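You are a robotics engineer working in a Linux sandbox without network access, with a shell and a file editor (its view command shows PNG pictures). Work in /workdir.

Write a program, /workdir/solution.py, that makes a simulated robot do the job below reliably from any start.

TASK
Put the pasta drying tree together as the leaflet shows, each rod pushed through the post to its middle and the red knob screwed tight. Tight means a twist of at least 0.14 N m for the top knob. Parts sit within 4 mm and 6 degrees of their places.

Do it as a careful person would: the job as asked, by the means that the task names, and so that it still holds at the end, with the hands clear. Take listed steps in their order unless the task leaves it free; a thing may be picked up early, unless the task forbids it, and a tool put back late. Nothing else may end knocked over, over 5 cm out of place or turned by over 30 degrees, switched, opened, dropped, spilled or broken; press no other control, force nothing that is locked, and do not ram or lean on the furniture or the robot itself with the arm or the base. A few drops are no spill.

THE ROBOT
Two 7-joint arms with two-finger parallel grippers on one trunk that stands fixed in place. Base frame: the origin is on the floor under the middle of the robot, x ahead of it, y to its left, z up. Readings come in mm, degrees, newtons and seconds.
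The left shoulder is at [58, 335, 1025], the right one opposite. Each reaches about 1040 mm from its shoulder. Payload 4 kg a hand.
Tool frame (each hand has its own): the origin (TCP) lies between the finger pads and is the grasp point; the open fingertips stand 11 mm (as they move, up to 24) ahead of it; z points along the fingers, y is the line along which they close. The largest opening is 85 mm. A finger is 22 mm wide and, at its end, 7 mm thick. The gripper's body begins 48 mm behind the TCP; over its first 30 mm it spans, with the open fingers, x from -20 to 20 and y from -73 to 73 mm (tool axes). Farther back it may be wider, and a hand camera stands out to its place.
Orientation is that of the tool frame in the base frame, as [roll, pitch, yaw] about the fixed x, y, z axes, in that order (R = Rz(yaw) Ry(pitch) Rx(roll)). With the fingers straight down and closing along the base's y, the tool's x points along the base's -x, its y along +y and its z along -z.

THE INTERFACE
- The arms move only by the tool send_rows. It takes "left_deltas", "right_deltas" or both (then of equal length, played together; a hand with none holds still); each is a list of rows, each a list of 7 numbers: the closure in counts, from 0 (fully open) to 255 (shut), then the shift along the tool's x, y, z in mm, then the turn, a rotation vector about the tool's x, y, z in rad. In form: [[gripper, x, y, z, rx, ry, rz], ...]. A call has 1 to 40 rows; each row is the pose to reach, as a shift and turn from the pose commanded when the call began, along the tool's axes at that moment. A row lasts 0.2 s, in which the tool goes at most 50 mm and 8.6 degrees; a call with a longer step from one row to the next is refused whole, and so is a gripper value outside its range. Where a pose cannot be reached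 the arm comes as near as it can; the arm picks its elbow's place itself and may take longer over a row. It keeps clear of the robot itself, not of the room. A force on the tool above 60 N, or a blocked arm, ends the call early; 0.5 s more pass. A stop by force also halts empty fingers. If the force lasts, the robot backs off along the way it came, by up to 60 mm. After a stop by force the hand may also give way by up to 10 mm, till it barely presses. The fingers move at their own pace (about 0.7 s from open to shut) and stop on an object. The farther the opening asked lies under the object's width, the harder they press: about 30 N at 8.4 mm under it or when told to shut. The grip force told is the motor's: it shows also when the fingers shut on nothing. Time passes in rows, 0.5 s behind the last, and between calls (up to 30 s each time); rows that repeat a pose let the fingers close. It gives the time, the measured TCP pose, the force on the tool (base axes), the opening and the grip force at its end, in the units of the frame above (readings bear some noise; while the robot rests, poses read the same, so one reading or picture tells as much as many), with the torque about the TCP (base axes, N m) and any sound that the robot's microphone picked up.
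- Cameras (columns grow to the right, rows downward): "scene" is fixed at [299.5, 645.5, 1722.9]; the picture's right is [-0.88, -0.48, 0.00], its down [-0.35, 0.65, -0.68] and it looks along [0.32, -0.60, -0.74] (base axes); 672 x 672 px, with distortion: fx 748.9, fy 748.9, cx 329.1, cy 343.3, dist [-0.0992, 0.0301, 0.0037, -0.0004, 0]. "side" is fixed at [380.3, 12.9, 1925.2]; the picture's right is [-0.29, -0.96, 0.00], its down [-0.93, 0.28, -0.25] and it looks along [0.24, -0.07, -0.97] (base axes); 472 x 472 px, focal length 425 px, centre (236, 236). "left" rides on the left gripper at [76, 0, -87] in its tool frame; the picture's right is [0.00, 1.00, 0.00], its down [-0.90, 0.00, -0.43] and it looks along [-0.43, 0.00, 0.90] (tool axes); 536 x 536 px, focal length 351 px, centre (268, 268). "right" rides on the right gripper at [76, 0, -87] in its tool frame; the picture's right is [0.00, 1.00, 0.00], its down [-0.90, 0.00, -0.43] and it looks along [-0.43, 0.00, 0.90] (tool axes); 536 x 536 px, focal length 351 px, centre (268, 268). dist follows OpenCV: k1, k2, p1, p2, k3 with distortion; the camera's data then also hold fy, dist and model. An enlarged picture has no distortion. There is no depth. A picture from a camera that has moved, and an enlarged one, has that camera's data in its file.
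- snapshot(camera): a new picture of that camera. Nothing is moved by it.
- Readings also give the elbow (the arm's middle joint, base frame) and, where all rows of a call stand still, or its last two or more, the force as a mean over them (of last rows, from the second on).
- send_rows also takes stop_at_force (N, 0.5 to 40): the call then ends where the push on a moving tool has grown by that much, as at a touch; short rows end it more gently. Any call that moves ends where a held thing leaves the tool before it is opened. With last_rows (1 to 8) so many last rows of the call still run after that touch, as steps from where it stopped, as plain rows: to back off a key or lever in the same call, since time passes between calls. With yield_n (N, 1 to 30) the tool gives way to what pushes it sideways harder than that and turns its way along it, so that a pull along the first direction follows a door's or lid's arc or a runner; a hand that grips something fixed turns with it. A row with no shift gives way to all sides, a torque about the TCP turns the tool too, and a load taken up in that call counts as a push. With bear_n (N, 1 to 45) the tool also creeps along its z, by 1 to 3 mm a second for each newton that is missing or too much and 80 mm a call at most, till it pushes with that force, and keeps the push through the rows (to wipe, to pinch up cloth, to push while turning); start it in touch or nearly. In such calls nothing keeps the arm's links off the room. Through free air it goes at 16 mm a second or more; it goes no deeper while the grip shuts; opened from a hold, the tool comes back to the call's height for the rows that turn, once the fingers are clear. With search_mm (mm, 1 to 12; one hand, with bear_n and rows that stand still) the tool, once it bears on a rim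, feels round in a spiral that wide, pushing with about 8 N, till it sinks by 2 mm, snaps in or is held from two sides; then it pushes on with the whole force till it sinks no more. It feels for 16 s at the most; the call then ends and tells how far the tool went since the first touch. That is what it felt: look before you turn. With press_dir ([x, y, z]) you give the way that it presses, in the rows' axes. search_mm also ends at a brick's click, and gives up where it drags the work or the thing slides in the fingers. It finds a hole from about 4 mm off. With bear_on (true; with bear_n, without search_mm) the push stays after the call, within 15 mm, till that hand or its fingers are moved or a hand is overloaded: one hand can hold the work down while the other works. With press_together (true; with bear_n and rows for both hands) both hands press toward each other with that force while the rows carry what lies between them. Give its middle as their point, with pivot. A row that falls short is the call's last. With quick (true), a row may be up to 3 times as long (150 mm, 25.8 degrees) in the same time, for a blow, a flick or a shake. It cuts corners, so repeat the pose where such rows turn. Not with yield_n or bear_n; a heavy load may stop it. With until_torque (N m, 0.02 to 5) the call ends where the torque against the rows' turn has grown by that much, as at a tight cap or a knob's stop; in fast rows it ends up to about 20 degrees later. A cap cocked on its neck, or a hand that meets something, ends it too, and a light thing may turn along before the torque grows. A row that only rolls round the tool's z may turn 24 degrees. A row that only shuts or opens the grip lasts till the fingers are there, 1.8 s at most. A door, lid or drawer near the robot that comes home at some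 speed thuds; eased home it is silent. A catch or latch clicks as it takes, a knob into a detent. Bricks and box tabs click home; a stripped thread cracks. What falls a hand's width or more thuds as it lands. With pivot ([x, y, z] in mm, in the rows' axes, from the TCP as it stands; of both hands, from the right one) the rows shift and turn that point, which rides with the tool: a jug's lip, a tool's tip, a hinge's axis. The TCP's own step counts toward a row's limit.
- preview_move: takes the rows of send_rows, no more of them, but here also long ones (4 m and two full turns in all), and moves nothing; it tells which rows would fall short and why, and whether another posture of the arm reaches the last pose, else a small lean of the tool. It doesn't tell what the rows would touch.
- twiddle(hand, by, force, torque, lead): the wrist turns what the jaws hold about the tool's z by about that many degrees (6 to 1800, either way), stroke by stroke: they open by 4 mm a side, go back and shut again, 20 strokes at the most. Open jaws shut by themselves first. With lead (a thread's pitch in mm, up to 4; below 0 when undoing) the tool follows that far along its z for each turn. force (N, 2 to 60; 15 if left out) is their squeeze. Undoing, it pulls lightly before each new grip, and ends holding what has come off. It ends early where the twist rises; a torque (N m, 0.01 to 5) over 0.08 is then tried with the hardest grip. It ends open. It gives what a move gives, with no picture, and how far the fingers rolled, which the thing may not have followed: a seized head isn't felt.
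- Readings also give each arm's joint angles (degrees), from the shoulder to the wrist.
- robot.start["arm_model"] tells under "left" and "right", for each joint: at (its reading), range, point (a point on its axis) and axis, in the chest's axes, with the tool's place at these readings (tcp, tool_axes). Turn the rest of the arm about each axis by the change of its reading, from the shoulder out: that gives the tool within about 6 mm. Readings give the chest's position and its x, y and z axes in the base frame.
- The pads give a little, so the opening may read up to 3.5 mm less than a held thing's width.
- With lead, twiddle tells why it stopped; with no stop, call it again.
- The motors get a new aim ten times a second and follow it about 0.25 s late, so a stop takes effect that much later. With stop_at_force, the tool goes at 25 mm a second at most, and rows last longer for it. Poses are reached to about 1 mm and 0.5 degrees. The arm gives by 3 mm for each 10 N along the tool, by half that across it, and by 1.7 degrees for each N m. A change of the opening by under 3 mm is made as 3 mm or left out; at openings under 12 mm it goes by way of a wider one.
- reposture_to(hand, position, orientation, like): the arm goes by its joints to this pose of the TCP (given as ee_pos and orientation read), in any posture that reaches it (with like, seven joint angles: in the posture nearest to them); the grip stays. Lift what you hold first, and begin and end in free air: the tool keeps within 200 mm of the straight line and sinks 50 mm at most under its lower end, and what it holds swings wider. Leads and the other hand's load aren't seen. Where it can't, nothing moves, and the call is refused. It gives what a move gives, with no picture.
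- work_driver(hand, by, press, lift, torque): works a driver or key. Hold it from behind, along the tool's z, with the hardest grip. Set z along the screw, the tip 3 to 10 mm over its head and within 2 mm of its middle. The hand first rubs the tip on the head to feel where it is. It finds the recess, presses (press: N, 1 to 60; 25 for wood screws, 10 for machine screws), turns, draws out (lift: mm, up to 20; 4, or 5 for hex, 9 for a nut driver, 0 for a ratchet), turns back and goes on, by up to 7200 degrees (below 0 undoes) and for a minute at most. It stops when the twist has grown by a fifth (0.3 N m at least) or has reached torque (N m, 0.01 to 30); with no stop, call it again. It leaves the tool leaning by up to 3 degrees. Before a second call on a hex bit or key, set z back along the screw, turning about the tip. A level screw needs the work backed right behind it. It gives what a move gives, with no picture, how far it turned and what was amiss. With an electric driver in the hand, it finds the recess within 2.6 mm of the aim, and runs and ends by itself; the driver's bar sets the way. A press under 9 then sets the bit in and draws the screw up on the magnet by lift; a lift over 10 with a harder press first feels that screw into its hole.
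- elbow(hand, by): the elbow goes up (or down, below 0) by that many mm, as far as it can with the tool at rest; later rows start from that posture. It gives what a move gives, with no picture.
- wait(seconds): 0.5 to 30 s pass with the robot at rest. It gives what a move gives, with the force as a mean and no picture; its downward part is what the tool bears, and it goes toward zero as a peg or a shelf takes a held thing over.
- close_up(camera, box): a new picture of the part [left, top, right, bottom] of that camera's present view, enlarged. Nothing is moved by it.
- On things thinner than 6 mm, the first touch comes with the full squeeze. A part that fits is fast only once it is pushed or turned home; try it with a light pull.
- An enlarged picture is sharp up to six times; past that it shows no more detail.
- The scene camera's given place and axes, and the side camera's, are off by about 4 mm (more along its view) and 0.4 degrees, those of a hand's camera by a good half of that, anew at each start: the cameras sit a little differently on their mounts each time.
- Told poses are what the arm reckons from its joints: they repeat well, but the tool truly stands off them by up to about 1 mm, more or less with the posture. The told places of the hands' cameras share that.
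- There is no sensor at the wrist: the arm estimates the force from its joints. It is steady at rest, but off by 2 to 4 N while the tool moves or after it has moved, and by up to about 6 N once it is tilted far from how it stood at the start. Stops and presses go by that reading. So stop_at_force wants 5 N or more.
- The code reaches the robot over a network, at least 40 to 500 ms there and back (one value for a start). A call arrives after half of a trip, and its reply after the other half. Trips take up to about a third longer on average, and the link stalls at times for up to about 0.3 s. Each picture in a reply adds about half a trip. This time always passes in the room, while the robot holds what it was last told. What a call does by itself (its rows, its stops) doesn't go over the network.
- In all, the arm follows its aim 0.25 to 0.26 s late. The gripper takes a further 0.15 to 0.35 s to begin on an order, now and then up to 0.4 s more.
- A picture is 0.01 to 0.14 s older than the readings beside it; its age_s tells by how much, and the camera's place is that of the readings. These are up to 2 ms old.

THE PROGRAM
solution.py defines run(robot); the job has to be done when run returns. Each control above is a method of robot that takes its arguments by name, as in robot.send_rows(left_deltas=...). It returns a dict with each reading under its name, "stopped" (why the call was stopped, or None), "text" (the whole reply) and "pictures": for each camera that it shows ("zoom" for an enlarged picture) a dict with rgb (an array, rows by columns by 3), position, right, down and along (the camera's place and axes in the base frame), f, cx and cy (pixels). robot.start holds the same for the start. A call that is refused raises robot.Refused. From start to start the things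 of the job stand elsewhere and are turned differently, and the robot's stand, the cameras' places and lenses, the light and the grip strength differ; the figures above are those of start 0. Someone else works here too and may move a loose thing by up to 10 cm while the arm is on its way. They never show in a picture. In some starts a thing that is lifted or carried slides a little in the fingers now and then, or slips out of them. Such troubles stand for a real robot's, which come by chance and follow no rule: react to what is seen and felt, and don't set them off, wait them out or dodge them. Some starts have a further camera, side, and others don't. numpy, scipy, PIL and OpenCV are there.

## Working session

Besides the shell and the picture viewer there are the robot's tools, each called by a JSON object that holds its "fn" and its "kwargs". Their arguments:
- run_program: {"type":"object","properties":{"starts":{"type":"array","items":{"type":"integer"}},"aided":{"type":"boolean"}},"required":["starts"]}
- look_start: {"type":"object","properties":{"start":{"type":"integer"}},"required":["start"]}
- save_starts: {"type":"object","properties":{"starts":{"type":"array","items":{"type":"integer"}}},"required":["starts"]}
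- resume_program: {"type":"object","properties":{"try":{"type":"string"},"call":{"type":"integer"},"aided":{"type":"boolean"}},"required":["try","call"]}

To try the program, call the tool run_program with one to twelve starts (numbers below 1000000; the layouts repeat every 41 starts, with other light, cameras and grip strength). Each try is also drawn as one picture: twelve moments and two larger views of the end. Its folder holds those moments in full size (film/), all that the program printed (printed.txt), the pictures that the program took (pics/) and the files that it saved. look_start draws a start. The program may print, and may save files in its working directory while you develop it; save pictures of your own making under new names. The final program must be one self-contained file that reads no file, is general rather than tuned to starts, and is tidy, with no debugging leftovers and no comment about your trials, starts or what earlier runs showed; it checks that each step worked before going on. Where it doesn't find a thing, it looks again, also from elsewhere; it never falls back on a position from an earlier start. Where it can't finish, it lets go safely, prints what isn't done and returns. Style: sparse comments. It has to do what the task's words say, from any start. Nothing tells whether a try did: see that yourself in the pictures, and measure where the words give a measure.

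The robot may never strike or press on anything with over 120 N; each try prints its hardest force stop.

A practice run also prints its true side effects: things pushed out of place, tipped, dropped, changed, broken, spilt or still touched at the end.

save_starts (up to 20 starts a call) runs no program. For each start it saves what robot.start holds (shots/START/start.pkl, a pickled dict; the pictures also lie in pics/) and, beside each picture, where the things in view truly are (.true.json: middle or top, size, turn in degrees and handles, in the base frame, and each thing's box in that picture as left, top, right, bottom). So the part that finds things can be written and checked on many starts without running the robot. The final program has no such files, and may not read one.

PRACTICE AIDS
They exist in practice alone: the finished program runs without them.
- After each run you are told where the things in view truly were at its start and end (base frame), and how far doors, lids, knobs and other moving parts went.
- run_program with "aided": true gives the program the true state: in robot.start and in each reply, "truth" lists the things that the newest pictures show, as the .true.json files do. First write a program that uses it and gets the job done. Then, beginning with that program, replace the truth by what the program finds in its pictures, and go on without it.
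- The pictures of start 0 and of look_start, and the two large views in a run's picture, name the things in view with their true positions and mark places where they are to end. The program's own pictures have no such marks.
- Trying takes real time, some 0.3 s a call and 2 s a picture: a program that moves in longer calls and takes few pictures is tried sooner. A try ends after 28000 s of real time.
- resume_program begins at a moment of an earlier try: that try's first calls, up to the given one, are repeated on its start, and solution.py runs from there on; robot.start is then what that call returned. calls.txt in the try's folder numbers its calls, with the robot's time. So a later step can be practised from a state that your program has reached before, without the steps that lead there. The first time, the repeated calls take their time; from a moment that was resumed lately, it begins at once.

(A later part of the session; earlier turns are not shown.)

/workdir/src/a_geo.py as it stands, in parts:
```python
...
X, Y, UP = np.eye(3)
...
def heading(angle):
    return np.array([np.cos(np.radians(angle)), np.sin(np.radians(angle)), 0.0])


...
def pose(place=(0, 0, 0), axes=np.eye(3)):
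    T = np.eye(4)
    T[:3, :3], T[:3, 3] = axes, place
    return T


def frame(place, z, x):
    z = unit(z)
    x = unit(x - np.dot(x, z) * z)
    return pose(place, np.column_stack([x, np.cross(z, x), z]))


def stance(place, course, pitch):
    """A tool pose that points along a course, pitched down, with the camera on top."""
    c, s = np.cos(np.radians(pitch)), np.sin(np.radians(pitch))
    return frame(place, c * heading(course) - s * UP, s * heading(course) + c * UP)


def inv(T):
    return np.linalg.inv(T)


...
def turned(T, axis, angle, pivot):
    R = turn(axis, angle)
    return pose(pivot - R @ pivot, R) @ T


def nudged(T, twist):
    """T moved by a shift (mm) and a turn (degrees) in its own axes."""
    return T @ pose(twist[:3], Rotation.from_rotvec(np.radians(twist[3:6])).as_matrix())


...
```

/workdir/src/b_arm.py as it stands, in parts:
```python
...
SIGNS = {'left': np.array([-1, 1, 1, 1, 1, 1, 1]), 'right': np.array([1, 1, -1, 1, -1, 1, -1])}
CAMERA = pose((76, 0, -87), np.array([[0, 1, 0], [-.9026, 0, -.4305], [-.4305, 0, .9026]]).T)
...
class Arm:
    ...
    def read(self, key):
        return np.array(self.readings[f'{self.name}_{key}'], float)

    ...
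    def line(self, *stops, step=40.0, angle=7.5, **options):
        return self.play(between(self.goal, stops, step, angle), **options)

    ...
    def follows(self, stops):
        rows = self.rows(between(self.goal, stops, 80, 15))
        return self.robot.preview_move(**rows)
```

View /tmp/a.png

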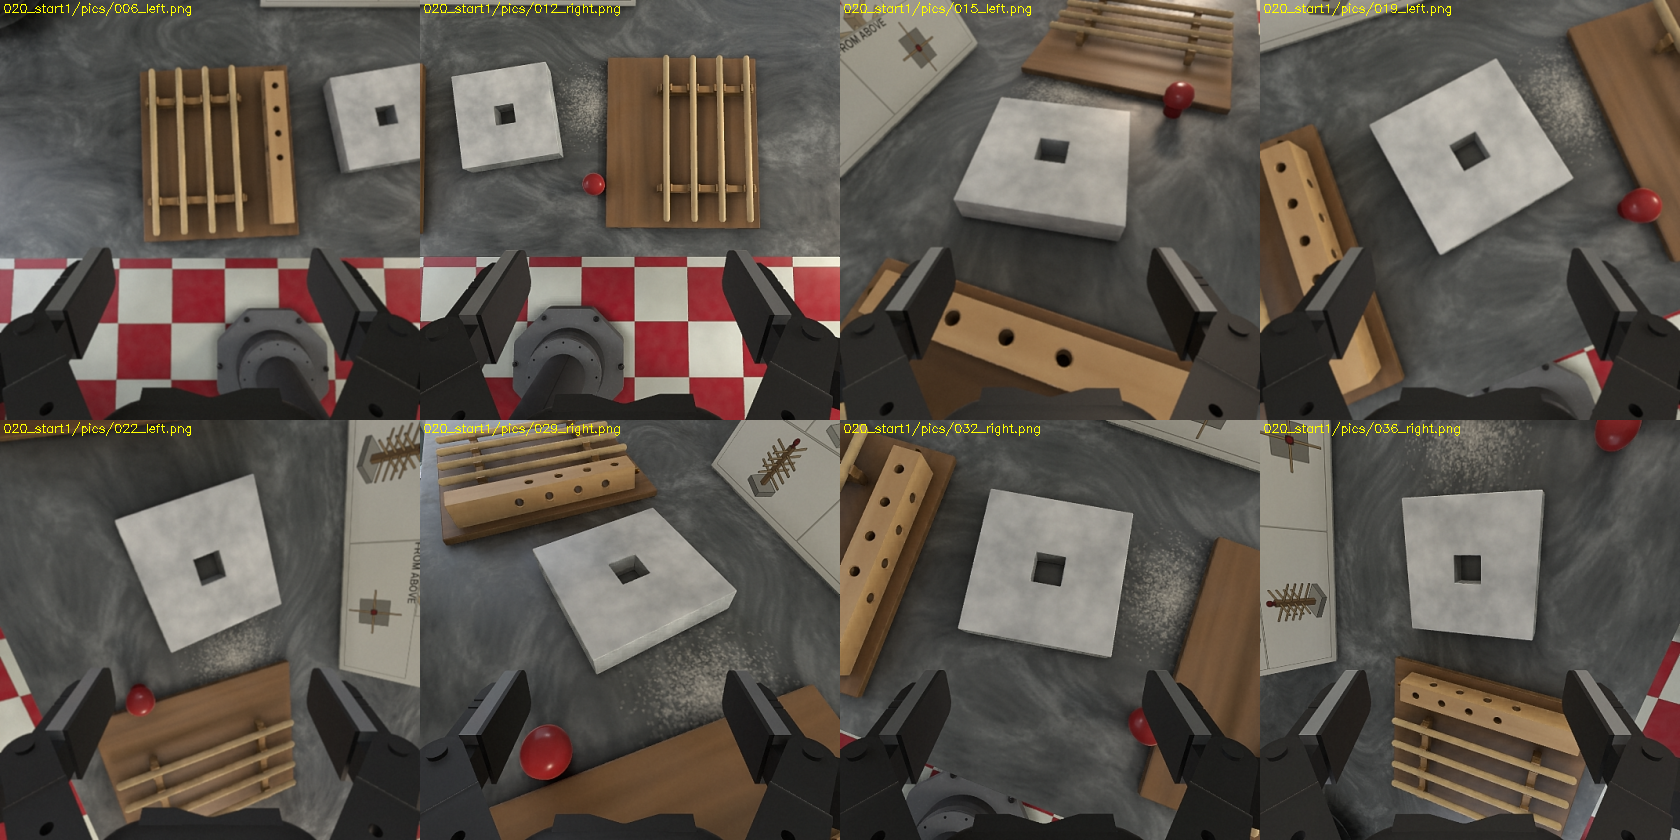

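```bash
cd /workdir; cat > solution.py <<'E'
exec(open('/workdir/src/a_geo.py').read()); exec(open('/workdir/src/b_arm.py').read())
import json
def aim(target,course,elev,dist,roll=0,lift=12):
    sight=np.cos(np.radians(elev))*heading(course)-np.sin(np.radians(elev))*UP
    S=stance(target-dist*sight,course,elev+lift)
    cam=frame(S[:3,3],S[:3,2],S[:3,1]); cam=turned(cam,sight,roll,S[:3,3])
    return cam@inv(CAMERA)
def run(robot):
    rd=dict(robot.start); arms=[Arm(robot,n,rd) for n in('left','right')]
    foot=[t for t in robot.start['truth'] if t['name']=='marble foot'][0]
    F=np.array(foot['centre'])+[0,0,15]; log=[]
    def go(a,t,*stops):
        r=a.follows(list(stops))['text']
        if 'every' not in r: print(t,'PREVIEW',r[16:150]); return False
        a.line(*stops); return True
    def keep(a,tag,r,key):
        log.append(dict(tag=tag,arm=a.name,pose=a.pose.tolist(),pos=r['pictures'][key]['position'].tolist(),f=r['pictures'][key]['f'],truth=r['truth']))
    for a in arms:
        T=stance([520,230*a.side,1130],0,60)
        go(a,'survey',nudged(a.goal,[0,0,0,0,0,-a.read('joint angles')[6]*SIGNS[a.name][6]]),T)
    for a in arms: keep(a,'survey',robot.snapshot(camera=a.name),a.name)
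    for a in arms:
        home=a.goal
        for c,e,d,r in((-65*a.side,48,320,0),(-15*a.side,62,270,0),(-25*a.side,68,320,-110*a.side)):
            if go(a,'cal',aim(F,c,e,d,r)): keep(a,'cal',robot.close_up(camera=a.name,box=[88,20,448,380]),'zoom')
        go(a,'home',home)
    json.dump(log,open('log.json','w'))
E
```

```text
(no output)
```

{"fn": "run_program", "kwargs": {"starts": [0,3,4,7,52,15,16,19,88,135,174,222], "aided": true}}

```text
start 0: the program ran to its end; ended at 28 s after 23 calls; force stops 0; side effects: none; picture: runs/021_start0/film.png
truly, at the start (base frame, mm): marble foot middle [676.0, -66.0, 755.0], turned 89.0 degrees; drilled post middle [670.0, 135.0, 766.0], turned -97.0 degrees; drying rod middle [696.0, 336.0, 769.0], turned -97.0 degrees; drying rod middle [690.0, 292.0, 769.0], turned -97.0 degrees; drying rod middle [684.0, 247.0, 769.0], turned -97.0 degrees; drying rod middle [678.0, 202.0, 769.0], turned -97.0 degrees; drying rod middle [691.0, -425.0, 769.0], turned -90.0 degrees; drying rod middle [690.0, -380.0, 769.0], turned -90.0 degrees; drying rod middle [690.0, -335.0, 769.0], turned -90.0 degrees; drying rod middle [690.0, -290.0, 769.0], turned -90.0 degrees; top knob middle [788.0, -235.0, 770.0], turned 163.0 degrees; rod board middle [690.0, -320.0, 755.0], turned -90.0 degrees
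truly, at the end (base frame, mm): marble foot middle [676.0, -66.0, 755.0], turned 89.0 degrees; drilled post middle [670.0, 135.0, 766.0], turned -97.0 degrees; drying rod middle [696.0, 336.0, 769.0], turned -97.0 degrees; drying rod middle [690.0, 292.0, 769.0], turned -97.0 degrees; drying rod middle [684.0, 247.0, 769.0], turned -97.0 degrees; drying rod middle [678.0, 202.0, 769.0], turned -97.0 degrees; drying rod middle [691.0, -425.0, 769.0], turned -90.0 degrees; drying rod middle [690.0, -380.0, 769.0], turned -90.0 degrees; drying rod middle [690.0, -335.0, 769.0], turned -90.0 degrees; drying rod middle [690.0, -290.0, 769.0], turned -90.0 degrees; top knob middle [788.0, -235.0, 770.0], turned 163.0 degrees; rod board middle [690.0, -320.0, 755.0], turned -90.0 degrees
survey PREVIEW fall short: row 15 (row 15: joint 6, 7 at its end (1 is at the shoulder); short by 28.0 mm and 143.0 degrees; another posture of the a
cal PREVIEW fall short: row 5, 6, 7, 8, 9 (row 5: joint 6, 7 at its end (1 is at the shoulder); short by 7.0 mm and 2.0 degrees; another posture o
cal PREVIEW fall short: row 6, 7, 8, 9, 10, 11, 12 (row 6: joint 6, 7 at its end (1 is at the shoulder); short by 31.0 mm and 8.0 degrees; another

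start 3: the program ran to its end; ended at 24 s after 22 calls; force stops 0; side effects: none; picture: runs/021_start3/film.png
truly, at the start (base frame, mm): marble foot middle [711.0, 64.0, 755.0], turned -81.0 degrees; drilled post middle [734.0, 250.0, 766.0], turned -86.0 degrees; drying rod middle [719.0, 453.0, 769.0], turned -86.0 degrees; drying rod middle [722.0, 408.0, 769.0], turned -86.0 degrees; drying rod middle [725.0, 363.0, 769.0], turned -86.0 degrees; drying rod middle [728.0, 318.0, 769.0], turned -86.0 degrees; drying rod middle [760.0, -375.0, 769.0], turned -86.0 degrees; drying rod middle [757.0, -330.0, 769.0], turned -86.0 degrees; drying rod middle [754.0, -285.0, 769.0], turned -86.0 degrees; drying rod middle [751.0, -241.0, 769.0], turned -86.0 degrees; top knob middle [718.0, -164.0, 770.0], turned 93.0 degrees; post board middle [726.0, 348.0, 755.0], turned -86.0 degrees
truly, at the end (base frame, mm): marble foot middle [711.0, 64.0, 755.0], turned -81.0 degrees; drilled post middle [734.0, 250.0, 766.0], turned -86.0 degrees; drying rod middle [719.0, 453.0, 769.0], turned -86.0 degrees; drying rod middle [722.0, 408.0, 769.0], turned -86.0 degrees; drying rod middle [725.0, 363.0, 769.0], turned -86.0 degrees; drying rod middle [728.0, 318.0, 769.0], turned -86.0 degrees; drying rod middle [760.0, -375.0, 769.0], turned -86.0 degrees; drying rod middle [757.0, -330.0, 769.0], turned -86.0 degrees; drying rod middle [754.0, -285.0, 769.0], turned -86.0 degrees; drying rod middle [751.0, -241.0, 769.0], turned -86.0 degrees; top knob middle [718.0, -164.0, 770.0], turned 93.0 degrees; post board middle [726.0, 348.0, 755.0], turned -86.0 degrees
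survey PREVIEW fall short: row 14 (row 14: joint 6, 7 at its end (1 is at the shoulder); short by 11.0 mm and 123.0 degrees; another posture of the a
survey PREVIEW  fall short: row 15 (row 15: joint 6, 7 at its end (1 is at the shoulder); short by 33.0 mm and 141.0 degrees; another posture of the 
cal PREVIEW  fall short: row 6, 7, 8, 9 (row 6: joint 6, 7 at its end (1 is at the shoulder); short by 55.0 mm and 12.0 degrees; another posture o
cal PREVIEW  fall short: row 6, 7, 8, 9, 10, 11, 12 (row 6: joint 6, 7 at its end (1 is at the shoulder); short by 18.0 mm and 4.0 degrees; anothe

start 4: the program ran to its end; ended at 35 s after 24 calls; force stops 1, the hardest at 64 N; side effects: none; picture: runs/021_start4/film.png
truly, at the start (base frame, mm): marble foot middle [787.0, -152.0, 755.0], turned 157.0 degrees; drilled post middle [736.0, 27.0, 766.0], turned -95.0 degrees; drying rod middle [751.0, 230.0, 769.0], turned -95.0 degrees; drying rod middle [747.0, 185.0, 769.0], turned -95.0 degrees; drying rod middle [744.0, 140.0, 769.0], turned -95.0 degrees; drying rod middle [740.0, 95.0, 769.0], turned -95.0 degrees; drying rod middle [727.0, -529.0, 769.0], turned -89.0 degrees; drying rod middle [726.0, -484.0, 769.0], turned -89.0 degrees; drying rod middle [726.0, -439.0, 769.0], turned -89.0 degrees; drying rod middle [725.0, -394.0, 769.0], turned -89.0 degrees; top knob middle [666.0, -296.0, 770.0], turned 23.0 degrees; post board middle [743.0, 125.0, 755.0], turned -95.0 degrees
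truly, at the end (base frame, mm): marble foot middle [787.0, -152.0, 755.0], turned 157.0 degrees; drilled post middle [736.0, 27.0, 766.0], turned -95.0 degrees; drying rod middle [751.0, 230.0, 769.0], turned -95.0 degrees; drying rod middle [747.0, 185.0, 769.0], turned -95.0 degrees; drying rod middle [744.0, 140.0, 769.0], turned -95.0 degrees; drying rod middle [740.0, 95.0, 769.0], turned -95.0 degrees; drying rod middle [727.0, -529.0, 769.0], turned -89.0 degrees; drying rod middle [726.0, -484.0, 769.0], turned -89.0 degrees; drying rod middle [726.0, -439.0, 769.0], turned -89.0 degrees; drying rod middle [725.0, -394.0, 769.0], turned -89.0 degrees; top knob middle [666.0, -296.0, 770.0], turned 23.0 degrees; post board middle [743.0, 125.0, 755.0], turned -95.0 degrees; rod board middle [726.0, -424.0, 755.0], turned -89.0 degrees; leaflet middle [1085.0, -201.0, 873.0], turned -89.0 degrees
survey PREVIEW fall short: row 14 (row 14: joint 6, 7 at its end (1 is at the shoulder); short by 16.0 mm and 125.0 degrees; another posture of the a
cal PREVIEW fall short: row 3, 4, 5, 6, 7 (row 3: the arm would meet the other arm; short by 17.0 mm and 16.0 degrees; no clear posture reaches th
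home PREVIEW fall short: row 5, 6, 7, 8, 9, 10, 11, 12 (row 5: joint 7 at its end (1 is at the shoulder); short by 16.0 mm and 9.0 degrees; another

start 7: the program ran to its end; ended at 37 s after 25 calls; force stops 0; side effects: none; picture: runs/021_start7/film.png
truly, at the start (base frame, mm): marble foot middle [719.0, 58.0, 755.0], turned -34.0 degrees; drilled post middle [688.0, 245.0, 766.0], turned -88.0 degrees; drying rod middle [680.0, 448.0, 769.0], turned -88.0 degrees; drying rod middle [682.0, 403.0, 769.0], turned -88.0 degrees; drying rod middle [683.0, 358.0, 769.0], turned -88.0 degrees; drying rod middle [685.0, 313.0, 769.0], turned -88.0 degrees; drying rod middle [698.0, -354.0, 769.0], turned -82.0 degrees; drying rod middle [691.0, -310.0, 769.0], turned -82.0 degrees; drying rod middle [685.0, -265.0, 769.0], turned -82.0 degrees; drying rod middle [678.0, -221.0, 769.0], turned -82.0 degrees; top knob middle [772.0, -72.0, 758.0], turned -149.0 degrees; rod board middle [683.0, -250.0, 755.0], turned -82.0 degrees; post board middle [684.0, 343.0, 755.0], turned -88.0 degrees
truly, at the end (base frame, mm): marble foot middle [719.0, 58.0, 755.0], turned -34.0 degrees; drilled post middle [688.0, 245.0, 766.0], turned -88.0 degrees; drying rod middle [680.0, 448.0, 769.0], turned -88.0 degrees; drying rod middle [682.0, 403.0, 769.0], turned -88.0 degrees; drying rod middle [683.0, 358.0, 769.0], turned -88.0 degrees; drying rod middle [685.0, 313.0, 769.0], turned -88.0 degrees; drying rod middle [698.0, -354.0, 769.0], turned -82.0 degrees; drying rod middle [691.0, -310.0, 769.0], turned -82.0 degrees; drying rod middle [685.0, -265.0, 769.0], turned -82.0 degrees; drying rod middle [678.0, -221.0, 769.0], turned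 -82.0 degrees; top knob middle [772.0, -72.0, 758.0], turned -149.0 degrees; rod board middle [683.0, -250.0, 755.0], turned -82.0 degrees; post board middle [684.0, 343.0, 755.0], turned -88.0 degrees
survey PREVIEW fall short: row 14 (row 14: joint 6, 7 at its end (1 is at the shoulder); short by 14.0 mm and 122.0 degrees; another posture of the a
cal PREVIEW  fall short: row 4, 5, 6, 7 (row 4: the arm would meet the other arm; short by 18.0 mm and 17.0 degrees; another posture of the arm re

start 52: the program ran to its end; ended at 31 s after 23 calls; force stops 0; side effects: none; picture: runs/021_start52/film.png
truly, at the start (base frame, mm): marble foot middle [652.0, -100.0, 755.0], turned 69.0 degrees; drilled post middle [699.0, 86.0, 766.0], turned -92.0 degrees; drying rod middle [706.0, 289.0, 769.0], turned -92.0 degrees; drying rod middle [704.0, 244.0, 769.0], turned -92.0 degrees; drying rod middle [702.0, 199.0, 769.0], turned -92.0 degrees; drying rod middle [701.0, 154.0, 769.0], turned -92.0 degrees; drying rod middle [669.0, -487.0, 769.0], turned -101.0 degrees; drying rod middle [678.0, -443.0, 769.0], turned -101.0 degrees; drying rod middle [686.0, -399.0, 769.0], turned -101.0 degrees; drying rod middle [695.0, -355.0, 769.0], turned -101.0 degrees; top knob middle [769.0, -162.0, 757.0], turned 107.0 degrees; rod board middle [689.0, -384.0, 755.0], turned -101.0 degrees; post board middle [702.0, 184.0, 755.0], turned -92.0 degrees
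truly, at the end (base frame, mm): marble foot middle [652.0, -100.0, 755.0], turned 69.0 degrees; drilled post middle [699.0, 86.0, 766.0], turned -92.0 degrees; drying rod middle [706.0, 289.0, 769.0], turned -92.0 degrees; drying rod middle [704.0, 244.0, 769.0], turned -92.0 degrees; drying rod middle [702.0, 199.0, 769.0], turned -92.0 degrees; drying rod middle [701.0, 154.0, 769.0], turned -92.0 degrees; drying rod middle [669.0, -487.0, 769.0], turned -101.0 degrees; drying rod middle [678.0, -443.0, 769.0], turned -101.0 degrees; drying rod middle [686.0, -399.0, 769.0], turned -101.0 degrees; drying rod middle [695.0, -355.0, 769.0], turned -101.0 degrees; top knob middle [769.0, -162.0, 757.0], turned 107.0 degrees; rod board middle [689.0, -384.0, 755.0], turned -101.0 degrees; post board middle [702.0, 184.0, 755.0], turned -92.0 degrees
survey PREVIEW  fall short: row 14 (row 14: joint 6, 7 at its end (1 is at the shoulder); short by 25.0 mm and 141.0 degrees; another posture of the 
cal PREVIEW  fall short: row 5, 6, 7, 8, 9 (row 5: joint 6, 7 at its end (1 is at the shoulder); short by 8.0 mm and 6.0 degrees; another posture 
cal PREVIEW  fall short: row 5, 6, 7, 8, 9, 10, 11, 12 (row 5: joint 6, 7 at its end (1 is at the shoulder); short by 9.0 mm and 5.0 degrees; anot

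start 15: the program ran to its end; ended at 46 s after 28 calls; force stops 0; side effects: none; picture: runs/021_start15/film.png
truly, at the start (base frame, mm): marble foot middle [654.0, -17.0, 755.0], turned -94.0 degrees; drilled post middle [690.0, 136.0, 766.0], turned -93.0 degrees; drying rod middle [701.0, 339.0, 769.0], turned -93.0 degrees; drying rod middle [699.0, 294.0, 769.0], turned -93.0 degrees; drying rod middle [696.0, 249.0, 769.0], turned -93.0 degrees; drying rod middle [693.0, 204.0, 769.0], turned -93.0 degrees; drying rod middle [692.0, -438.0, 769.0], turned -92.0 degrees; drying rod middle [694.0, -393.0, 769.0], turned -92.0 degrees; drying rod middle [695.0, -348.0, 769.0], turned -92.0 degrees; drying rod middle [696.0, -303.0, 769.0], turned -92.0 degrees; top knob middle [714.0, -130.0, 760.0], turned -25.0 degrees; rod board middle [695.0, -333.0, 755.0], turned -92.0 degrees
truly, at the end (base frame, mm): marble foot middle [654.0, -17.0, 755.0], turned -94.0 degrees; drilled post middle [690.0, 136.0, 766.0], turned -93.0 degrees; drying rod middle [701.0, 339.0, 769.0], turned -93.0 degrees; drying rod middle [699.0, 294.0, 769.0], turned -93.0 degrees; drying rod middle [696.0, 249.0, 769.0], turned -93.0 degrees; drying rod middle [693.0, 204.0, 769.0], turned -93.0 degrees; drying rod middle [692.0, -438.0, 769.0], turned -92.0 degrees; drying rod middle [694.0, -393.0, 769.0], turned -92.0 degrees; drying rod middle [695.0, -348.0, 769.0], turned -92.0 degrees; drying rod middle [696.0, -303.0, 769.0], turned -92.0 degrees; top knob middle [714.0, -130.0, 760.0], turned -25.0 degrees; post board middle [695.0, 234.0, 755.0], turned -93.0 degrees; rod board middle [695.0, -333.0, 755.0], turned -92.0 degrees

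start 16: the program ran to its end; ended at 30 s after 26 calls; force stops 0; side effects: none; picture: runs/021_start16/film.png
truly, at the start (base frame, mm): marble foot middle [700.0, 48.0, 755.0], turned 75.0 degrees; drilled post middle [679.0, 220.0, 766.0], turned -99.0 degrees; drying rod middle [710.0, 421.0, 769.0], turned -99.0 degrees; drying rod middle [703.0, 377.0, 769.0], turned -99.0 degrees; drying rod middle [696.0, 332.0, 769.0], turned -99.0 degrees; drying rod middle [688.0, 288.0, 769.0], turned -99.0 degrees; drying rod middle [698.0, -344.0, 769.0], turned -92.0 degrees; drying rod middle [699.0, -299.0, 769.0], turned -92.0 degrees; drying rod middle [700.0, -254.0, 769.0], turned -92.0 degrees; drying rod middle [702.0, -209.0, 769.0], turned -92.0 degrees; top knob middle [638.0, -128.0, 770.0], turned 39.0 degrees; rod board middle [701.0, -239.0, 755.0], turned -92.0 degrees; post board middle [693.0, 317.0, 755.0], turned -99.0 degrees
truly, at the end (base frame, mm): marble foot middle [700.0, 48.0, 755.0], turned 75.0 degrees; drilled post middle [679.0, 220.0, 766.0], turned -99.0 degrees; drying rod middle [710.0, 421.0, 769.0], turned -99.0 degrees; drying rod middle [703.0, 377.0, 769.0], turned -99.0 degrees; drying rod middle [696.0, 332.0, 769.0], turned -99.0 degrees; drying rod middle [688.0, 288.0, 769.0], turned -99.0 degrees; drying rod middle [698.0, -344.0, 769.0], turned -92.0 degrees; drying rod middle [699.0, -299.0, 769.0], turned -92.0 degrees; drying rod middle [700.0, -254.0, 769.0], turned -92.0 degrees; drying rod middle [702.0, -209.0, 769.0], turned -92.0 degrees; top knob middle [638.0, -128.0, 770.0], turned 39.0 degrees; rod board middle [701.0, -239.0, 755.0], turned -92.0 degrees; post board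 middle [693.0, 317.0, 755.0], turned -99.0 degrees
survey PREVIEW fall short: row 14 (row 14: joint 6, 7 at its end (1 is at the shoulder); short by 12.0 mm and 123.0 degrees; another posture of the a
survey PREVIEW  fall short: row 14 (row 14: joint 6, 7 at its end (1 is at the shoulder); short by 11.0 mm and 123.0 degrees; another posture of the

start 19: the program ran to its end; ended at 26 s after 24 calls; force stops 0; side effects: none; picture: runs/021_start19/film.png
truly, at the start (base frame, mm): marble foot middle [650.0, -146.0, 755.0], turned 62.0 degrees; drilled post middle [676.0, 13.0, 766.0], turned -89.0 degrees; drying rod middle [672.0, 216.0, 769.0], turned -89.0 degrees; drying rod middle [673.0, 171.0, 769.0], turned -89.0 degrees; drying rod middle [673.0, 126.0, 769.0], turned -89.0 degrees; drying rod middle [674.0, 81.0, 769.0], turned -89.0 degrees; drying rod middle [683.0, -566.0, 769.0], turned -95.0 degrees; drying rod middle [688.0, -521.0, 769.0], turned -95.0 degrees; drying rod middle [692.0, -476.0, 769.0], turned -95.0 degrees; drying rod middle [696.0, -432.0, 769.0], turned -95.0 degrees; top knob middle [632.0, -339.0, 770.0], turned 70.0 degrees; post board middle [674.0, 111.0, 755.0], turned -89.0 degrees; rod board middle [693.0, -461.0, 755.0], turned -95.0 degrees
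truly, at the end (base frame, mm): marble foot middle [650.0, -146.0, 755.0], turned 62.0 degrees; drilled post middle [676.0, 13.0, 766.0], turned -89.0 degrees; drying rod middle [672.0, 216.0, 769.0], turned -89.0 degrees; drying rod middle [673.0, 171.0, 769.0], turned -89.0 degrees; drying rod middle [673.0, 126.0, 769.0], turned -89.0 degrees; drying rod middle [674.0, 81.0, 769.0], turned -89.0 degrees; drying rod middle [683.0, -566.0, 769.0], turned -95.0 degrees; drying rod middle [688.0, -521.0, 769.0], turned -95.0 degrees; drying rod middle [692.0, -476.0, 769.0], turned -95.0 degrees; drying rod middle [696.0, -432.0, 769.0], turned -95.0 degrees; top knob middle [632.0, -339.0, 770.0], turned 70.0 degrees; post board middle [674.0, 111.0, 755.0], turned -89.0 degrees
survey PREVIEW fall short: row 14 (row 14: joint 6, 7 at its end (1 is at the shoulder); short by 21.0 mm and 123.0 degrees; another posture of the a
cal PREVIEW fall short: row 5, 6, 7 (row 5: the arm would meet the other arm; short by 8.0 mm and 7.0 degrees; no clear posture reaches the last p
home PREVIEW fall short: row 6, 7, 8, 9, 10, 11, 12 (row 6: joint 7 at its end (1 is at the shoulder); short by 16.0 mm and 13.0 degrees; another p

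start 88: the program ran to its end; ended at 23 s after 22 calls; force stops 0; side effects: none; picture: runs/021_start88/film.png
truly, at the start (base frame, mm): marble foot middle [693.0, -59.0, 755.0], turned 31.0 degrees; drilled post middle [739.0, 125.0, 766.0], turned -93.0 degrees; drying rod middle [747.0, 328.0, 769.0], turned -93.0 degrees; drying rod middle [745.0, 283.0, 769.0], turned -93.0 degrees; drying rod middle [743.0, 238.0, 769.0], turned -93.0 degrees; drying rod middle [741.0, 193.0, 769.0], turned -93.0 degrees; drying rod middle [716.0, -446.0, 769.0], turned -95.0 degrees; drying rod middle [719.0, -401.0, 769.0], turned -95.0 degrees; drying rod middle [723.0, -356.0, 769.0], turned -95.0 degrees; drying rod middle [726.0, -311.0, 769.0], turned -95.0 degrees; top knob middle [645.0, -230.0, 770.0], turned -134.0 degrees; rod board middle [724.0, -341.0, 755.0], turned -95.0 degrees
truly, at the end (base frame, mm): marble foot middle [693.0, -59.0, 755.0], turned 31.0 degrees; drilled post middle [739.0, 125.0, 766.0], turned -93.0 degrees; drying rod middle [747.0, 328.0, 769.0], turned -93.0 degrees; drying rod middle [745.0, 283.0, 769.0], turned -93.0 degrees; drying rod middle [743.0, 238.0, 769.0], turned -93.0 degrees; drying rod middle [741.0, 193.0, 769.0], turned -93.0 degrees; drying rod middle [716.0, -446.0, 769.0], turned -95.0 degrees; drying rod middle [719.0, -401.0, 769.0], turned -95.0 degrees; drying rod middle [723.0, -356.0, 769.0], turned -95.0 degrees; drying rod middle [726.0, -311.0, 769.0], turned -95.0 degrees; top knob middle [645.0, -230.0, 770.0], turned -134.0 degrees; rod board middle [724.0, -341.0, 755.0], turned -95.0 degrees
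survey PREVIEW fall short: row 16 (row 16: joint 6, 7 at its end (1 is at the shoulder); short by 28.0 mm and 144.0 degrees; another posture of the a
survey PREVIEW  fall short: row 14 (row 14: joint 6, 7 at its end (1 is at the shoulder); short by 14.0 mm and 123.0 degrees; another posture of the 
cal PREVIEW fall short: row 5, 6, 7, 8, 9 (row 5: joint 6, 7 at its end (1 is at the shoulder); short by 11.0 mm and 3.0 degrees; another posture 
cal PREVIEW fall short: row 6, 7, 8, 9, 10, 11, 12 (row 6: joint 6, 7 at its end (1 is at the shoulder); short by 34.0 mm and 9.0 degrees; another

start 135: the program ran to its end; ended at 42 s after 28 calls; force stops 0; side effects: none; picture: runs/021_start135/film.png
truly, at the start (base frame, mm): marble foot middle [735.0, -51.0, 755.0], turned -126.0 degrees; drilled post middle [689.0, 159.0, 766.0], turned -88.0 degrees; drying rod middle [682.0, 362.0, 769.0], turned -88.0 degrees; drying rod middle [684.0, 317.0, 769.0], turned -88.0 degrees; drying rod middle [685.0, 272.0, 769.0], turned -88.0 degrees; drying rod middle [686.0, 227.0, 769.0], turned -88.0 degrees; drying rod middle [688.0, -441.0, 769.0], turned -91.0 degrees; drying rod middle [689.0, -396.0, 769.0], turned -91.0 degrees; drying rod middle [689.0, -351.0, 769.0], turned -91.0 degrees; drying rod middle [690.0, -306.0, 769.0], turned -91.0 degrees; top knob middle [758.0, -226.0, 770.0], turned -127.0 degrees; rod board middle [690.0, -336.0, 755.0], turned -91.0 degrees
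truly, at the end (base frame, mm): marble foot middle [735.0, -51.0, 755.0], turned -126.0 degrees; drilled post middle [689.0, 159.0, 766.0], turned -88.0 degrees; drying rod middle [682.0, 362.0, 769.0], turned -88.0 degrees; drying rod middle [684.0, 317.0, 769.0], turned -88.0 degrees; drying rod middle [685.0, 272.0, 769.0], turned -88.0 degrees; drying rod middle [686.0, 227.0, 769.0], turned -88.0 degrees; drying rod middle [688.0, -441.0, 769.0], turned -91.0 degrees; drying rod middle [689.0, -396.0, 769.0], turned -91.0 degrees; drying rod middle [689.0, -351.0, 769.0], turned -91.0 degrees; drying rod middle [690.0, -306.0, 769.0], turned -91.0 degrees; top knob middle [758.0, -226.0, 770.0], turned -127.0 degrees; post board middle [685.0, 257.0, 755.0], turned -88.0 degrees; rod board middle [690.0, -336.0, 755.0], turned -91.0 degrees

start 174: the program ran to its end; ended at 39 s after 28 calls; force stops 0; side effects: none; picture: runs/021_start174/film.png
truly, at the start (base frame, mm): marble foot middle [714.0, -6.0, 755.0], turned 44.0 degrees; drilled post middle [688.0, 204.0, 766.0], turned -87.0 degrees; drying rod middle [676.0, 406.0, 769.0], turned -87.0 degrees; drying rod middle [679.0, 362.0, 769.0], turned -87.0 degrees; drying rod middle [681.0, 317.0, 769.0], turned -87.0 degrees; drying rod middle [684.0, 272.0, 769.0], turned -87.0 degrees; drying rod middle [669.0, -397.0, 769.0], turned -92.0 degrees; drying rod middle [671.0, -352.0, 769.0], turned -92.0 degrees; drying rod middle [672.0, -307.0, 769.0], turned -92.0 degrees; drying rod middle [674.0, -262.0, 769.0], turned -92.0 degrees; top knob middle [716.0, -214.0, 770.0], turned -7.0 degrees; post board middle [682.0, 302.0, 755.0], turned -87.0 degrees; rod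 board middle [673.0, -292.0, 755.0], turned -92.0 degrees
truly, at the end (base frame, mm): marble foot middle [714.0, -6.0, 755.0], turned 44.0 degrees; drilled post middle [688.0, 204.0, 766.0], turned -87.0 degrees; drying rod middle [676.0, 406.0, 769.0], turned -87.0 degrees; drying rod middle [679.0, 362.0, 769.0], turned -87.0 degrees; drying rod middle [681.0, 317.0, 769.0], turned -87.0 degrees; drying rod middle [684.0, 272.0, 769.0], turned -87.0 degrees; drying rod middle [669.0, -397.0, 769.0], turned -92.0 degrees; drying rod middle [671.0, -352.0, 769.0], turned -92.0 degrees; drying rod middle [672.0, -307.0, 769.0], turned -92.0 degrees; drying rod middle [674.0, -262.0, 769.0], turned -92.0 degrees; top knob middle [716.0, -214.0, 770.0], turned -7.0 degrees; rod board middle [673.0, -292.0, 755.0], turned -92.0 degrees; post board middle [682.0, 302.0, 755.0], turned -87.0 degrees

start 222: the program ran to its end; ended at 38 s after 27 calls; force stops 0; side effects: none; picture: runs/021_start222/film.png
truly, at the start (base frame, mm): marble foot middle [729.0, -111.0, 755.0], turned 111.0 degrees; drilled post middle [705.0, 110.0, 766.0], turned -85.0 degrees; drying rod middle [685.0, 312.0, 769.0], turned -85.0 degrees; drying rod middle [689.0, 267.0, 769.0], turned -85.0 degrees; drying rod middle [694.0, 222.0, 769.0], turned -85.0 degrees; drying rod middle [698.0, 177.0, 769.0], turned -85.0 degrees; drying rod middle [681.0, -498.0, 769.0], turned -86.0 degrees; drying rod middle [678.0, -453.0, 769.0], turned -86.0 degrees; drying rod middle [675.0, -408.0, 769.0], turned -86.0 degrees; drying rod middle [672.0, -363.0, 769.0], turned -86.0 degrees; top knob middle [562.0, -287.0, 770.0], turned 124.0 degrees; rod board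 middle [674.0, -393.0, 755.0], turned -86.0 degrees; post board middle [695.0, 207.0, 755.0], turned -85.0 degrees
truly, at the end (base frame, mm): marble foot middle [729.0, -111.0, 755.0], turned 111.0 degrees; drilled post middle [705.0, 110.0, 766.0], turned -85.0 degrees; drying rod middle [685.0, 312.0, 769.0], turned -85.0 degrees; drying rod middle [689.0, 267.0, 769.0], turned -85.0 degrees; drying rod middle [694.0, 222.0, 769.0], turned -85.0 degrees; drying rod middle [698.0, 177.0, 769.0], turned -85.0 degrees; drying rod middle [681.0, -498.0, 769.0], turned -86.0 degrees; drying rod middle [678.0, -453.0, 769.0], turned -86.0 degrees; drying rod middle [675.0, -408.0, 769.0], turned -86.0 degrees; drying rod middle [672.0, -363.0, 769.0], turned -86.0 degrees; top knob middle [562.0, -287.0, 770.0], turned 124.0 degrees; rod board middle [674.0, -393.0, 755.0], turned -86.0 degrees; post board middle [695.0, 207.0, 755.0], turned -85.0 degrees
survey PREVIEW  fall short: row 14 (row 14: joint 6, 7 at its end (1 is at the shoulder); short by 12.0 mm and 123.0 degrees; another posture of the
```

```bash
cd /workdir; cat runs/021_*/printed.txt
```

```text
survey PREVIEW fall short: row 15 (row 15: joint 6, 7 at its end (1 is at the shoulder); short by 28.0 mm and 143.0 degrees; another posture of the a
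cal PREVIEW fall short: row 5, 6, 7, 8, 9 (row 5: joint 6, 7 at its end (1 is at the shoulder); short by 7.0 mm and 2.0 degrees; another posture o
cal PREVIEW fall short: row 6, 7, 8, 9, 10, 11, 12 (row 6: joint 6, 7 at its end (1 is at the shoulder); short by 31.0 mm and 8.0 degrees; another
survey PREVIEW fall short: row 14 (row 14: joint 6, 7 at its end (1 is at the shoulder); short by 12.0 mm and 123.0 degrees; another posture of the a
survey PREVIEW  fall short: row 14 (row 14: joint 6, 7 at its end (1 is at the shoulder); short by 11.0 mm and 123.0 degrees; another posture of the 
survey PREVIEW fall short: row 14 (row 14: joint 6, 7 at its end (1 is at the shoulder); short by 21.0 mm and 123.0 degrees; another posture of the a
cal PREVIEW fall short: row 5, 6, 7 (row 5: the arm would meet the other arm; short by 8.0 mm and 7.0 degrees; no clear posture reaches the last p
home PREVIEW fall short: row 6, 7, 8, 9, 10, 11, 12 (row 6: joint 7 at its end (1 is at the shoulder); short by 16.0 mm and 13.0 degrees; another p
survey PREVIEW  fall short: row 14 (row 14: joint 6, 7 at its end (1 is at the shoulder); short by 12.0 mm and 123.0 degrees; another posture of the 
survey PREVIEW fall short: row 14 (row 14: joint 6, 7 at its end (1 is at the shoulder); short by 11.0 mm and 123.0 degrees; another posture of the a
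survey PREVIEW  fall short: row 15 (row 15: joint 6, 7 at its end (1 is at the shoulder); short by 33.0 mm and 141.0 degrees; another posture of the 
cal PREVIEW  fall short: row 6, 7, 8, 9 (row 6: joint 6, 7 at its end (1 is at the shoulder); short by 55.0 mm and 12.0 degrees; another posture o
cal PREVIEW  fall short: row 6, 7, 8, 9, 10, 11, 12 (row 6: joint 6, 7 at its end (1 is at the shoulder); short by 18.0 mm and 4.0 degrees; anothe
survey PREVIEW fall short: row 14 (row 14: joint 6, 7 at its end (1 is at the shoulder); short by 16.0 mm and 125.0 degrees; another posture of the a
cal PREVIEW fall short: row 3, 4, 5, 6, 7 (row 3: the arm would meet the other arm; short by 17.0 mm and 16.0 degrees; no clear posture reaches th
home PREVIEW fall short: row 5, 6, 7, 8, 9, 10, 11, 12 (row 5: joint 7 at its end (1 is at the shoulder); short by 16.0 mm and 9.0 degrees; another
survey PREVIEW  fall short: row 14 (row 14: joint 6, 7 at its end (1 is at the shoulder); short by 25.0 mm and 141.0 degrees; another posture of the 
cal PREVIEW  fall short: row 5, 6, 7, 8, 9 (row 5: joint 6, 7 at its end (1 is at the shoulder); short by 8.0 mm and 6.0 degrees; another posture 
cal PREVIEW  fall short: row 5, 6, 7, 8, 9, 10, 11, 12 (row 5: joint 6, 7 at its end (1 is at the shoulder); short by 9.0 mm and 5.0 degrees; anot
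survey PREVIEW fall short: row 14 (row 14: joint 6, 7 at its end (1 is at the shoulder); short by 14.0 mm and 122.0 degrees; another posture of the a
cal PREVIEW  fall short: row 4, 5, 6, 7 (row 4: the arm would meet the other arm; short by 18.0 mm and 17.0 degrees; another posture of the arm re
survey PREVIEW fall short: row 16 (row 16: joint 6, 7 at its end (1 is at the shoulder); short by 28.0 mm and 144.0 degrees; another posture of the a
survey PREVIEW  fall short: row 14 (row 14: joint 6, 7 at its end (1 is at the shoulder); short by 14.0 mm and 123.0 degrees; another posture of the 
cal PREVIEW fall short: row 5, 6, 7, 8, 9 (row 5: joint 6, 7 at its end (1 is at the shoulder); short by 11.0 mm and 3.0 degrees; another posture 
cal PREVIEW fall short: row 6, 7, 8, 9, 10, 11, 12 (row 6: joint 6, 7 at its end (1 is at the shoulder); short by 34.0 mm and 9.0 degrees; another
```

```bash
cd /workdir; cat runs/021_start4/calls.txt | tr '\n' ';'
```

```text
1 0.2 s preview_move;2 0.7 s preview_move;3 7.0 s send_rows;4 7.4 s snapshot;5 8.0 s snapshot;6 8.6 s preview_move;7 13.1 s send_rows;8 13.5 s close_up;9 14.1 s preview_move;10 16.6 s send_rows;11 17.0 s close_up;12 17.6 s preview_move;13 18.0 s preview_move;14 18.4 s preview_move;15 22.1 s send_rows;16 22.5 s close_up;17 23.1 s preview_move;18 27.4 s send_rows;19 27.8 s close_up;20 28.5 s preview_move;21 31.2 s send_rows;22 31.6 s close_up;23 32.2 s preview_move;24 34.5 s send_rows;
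```

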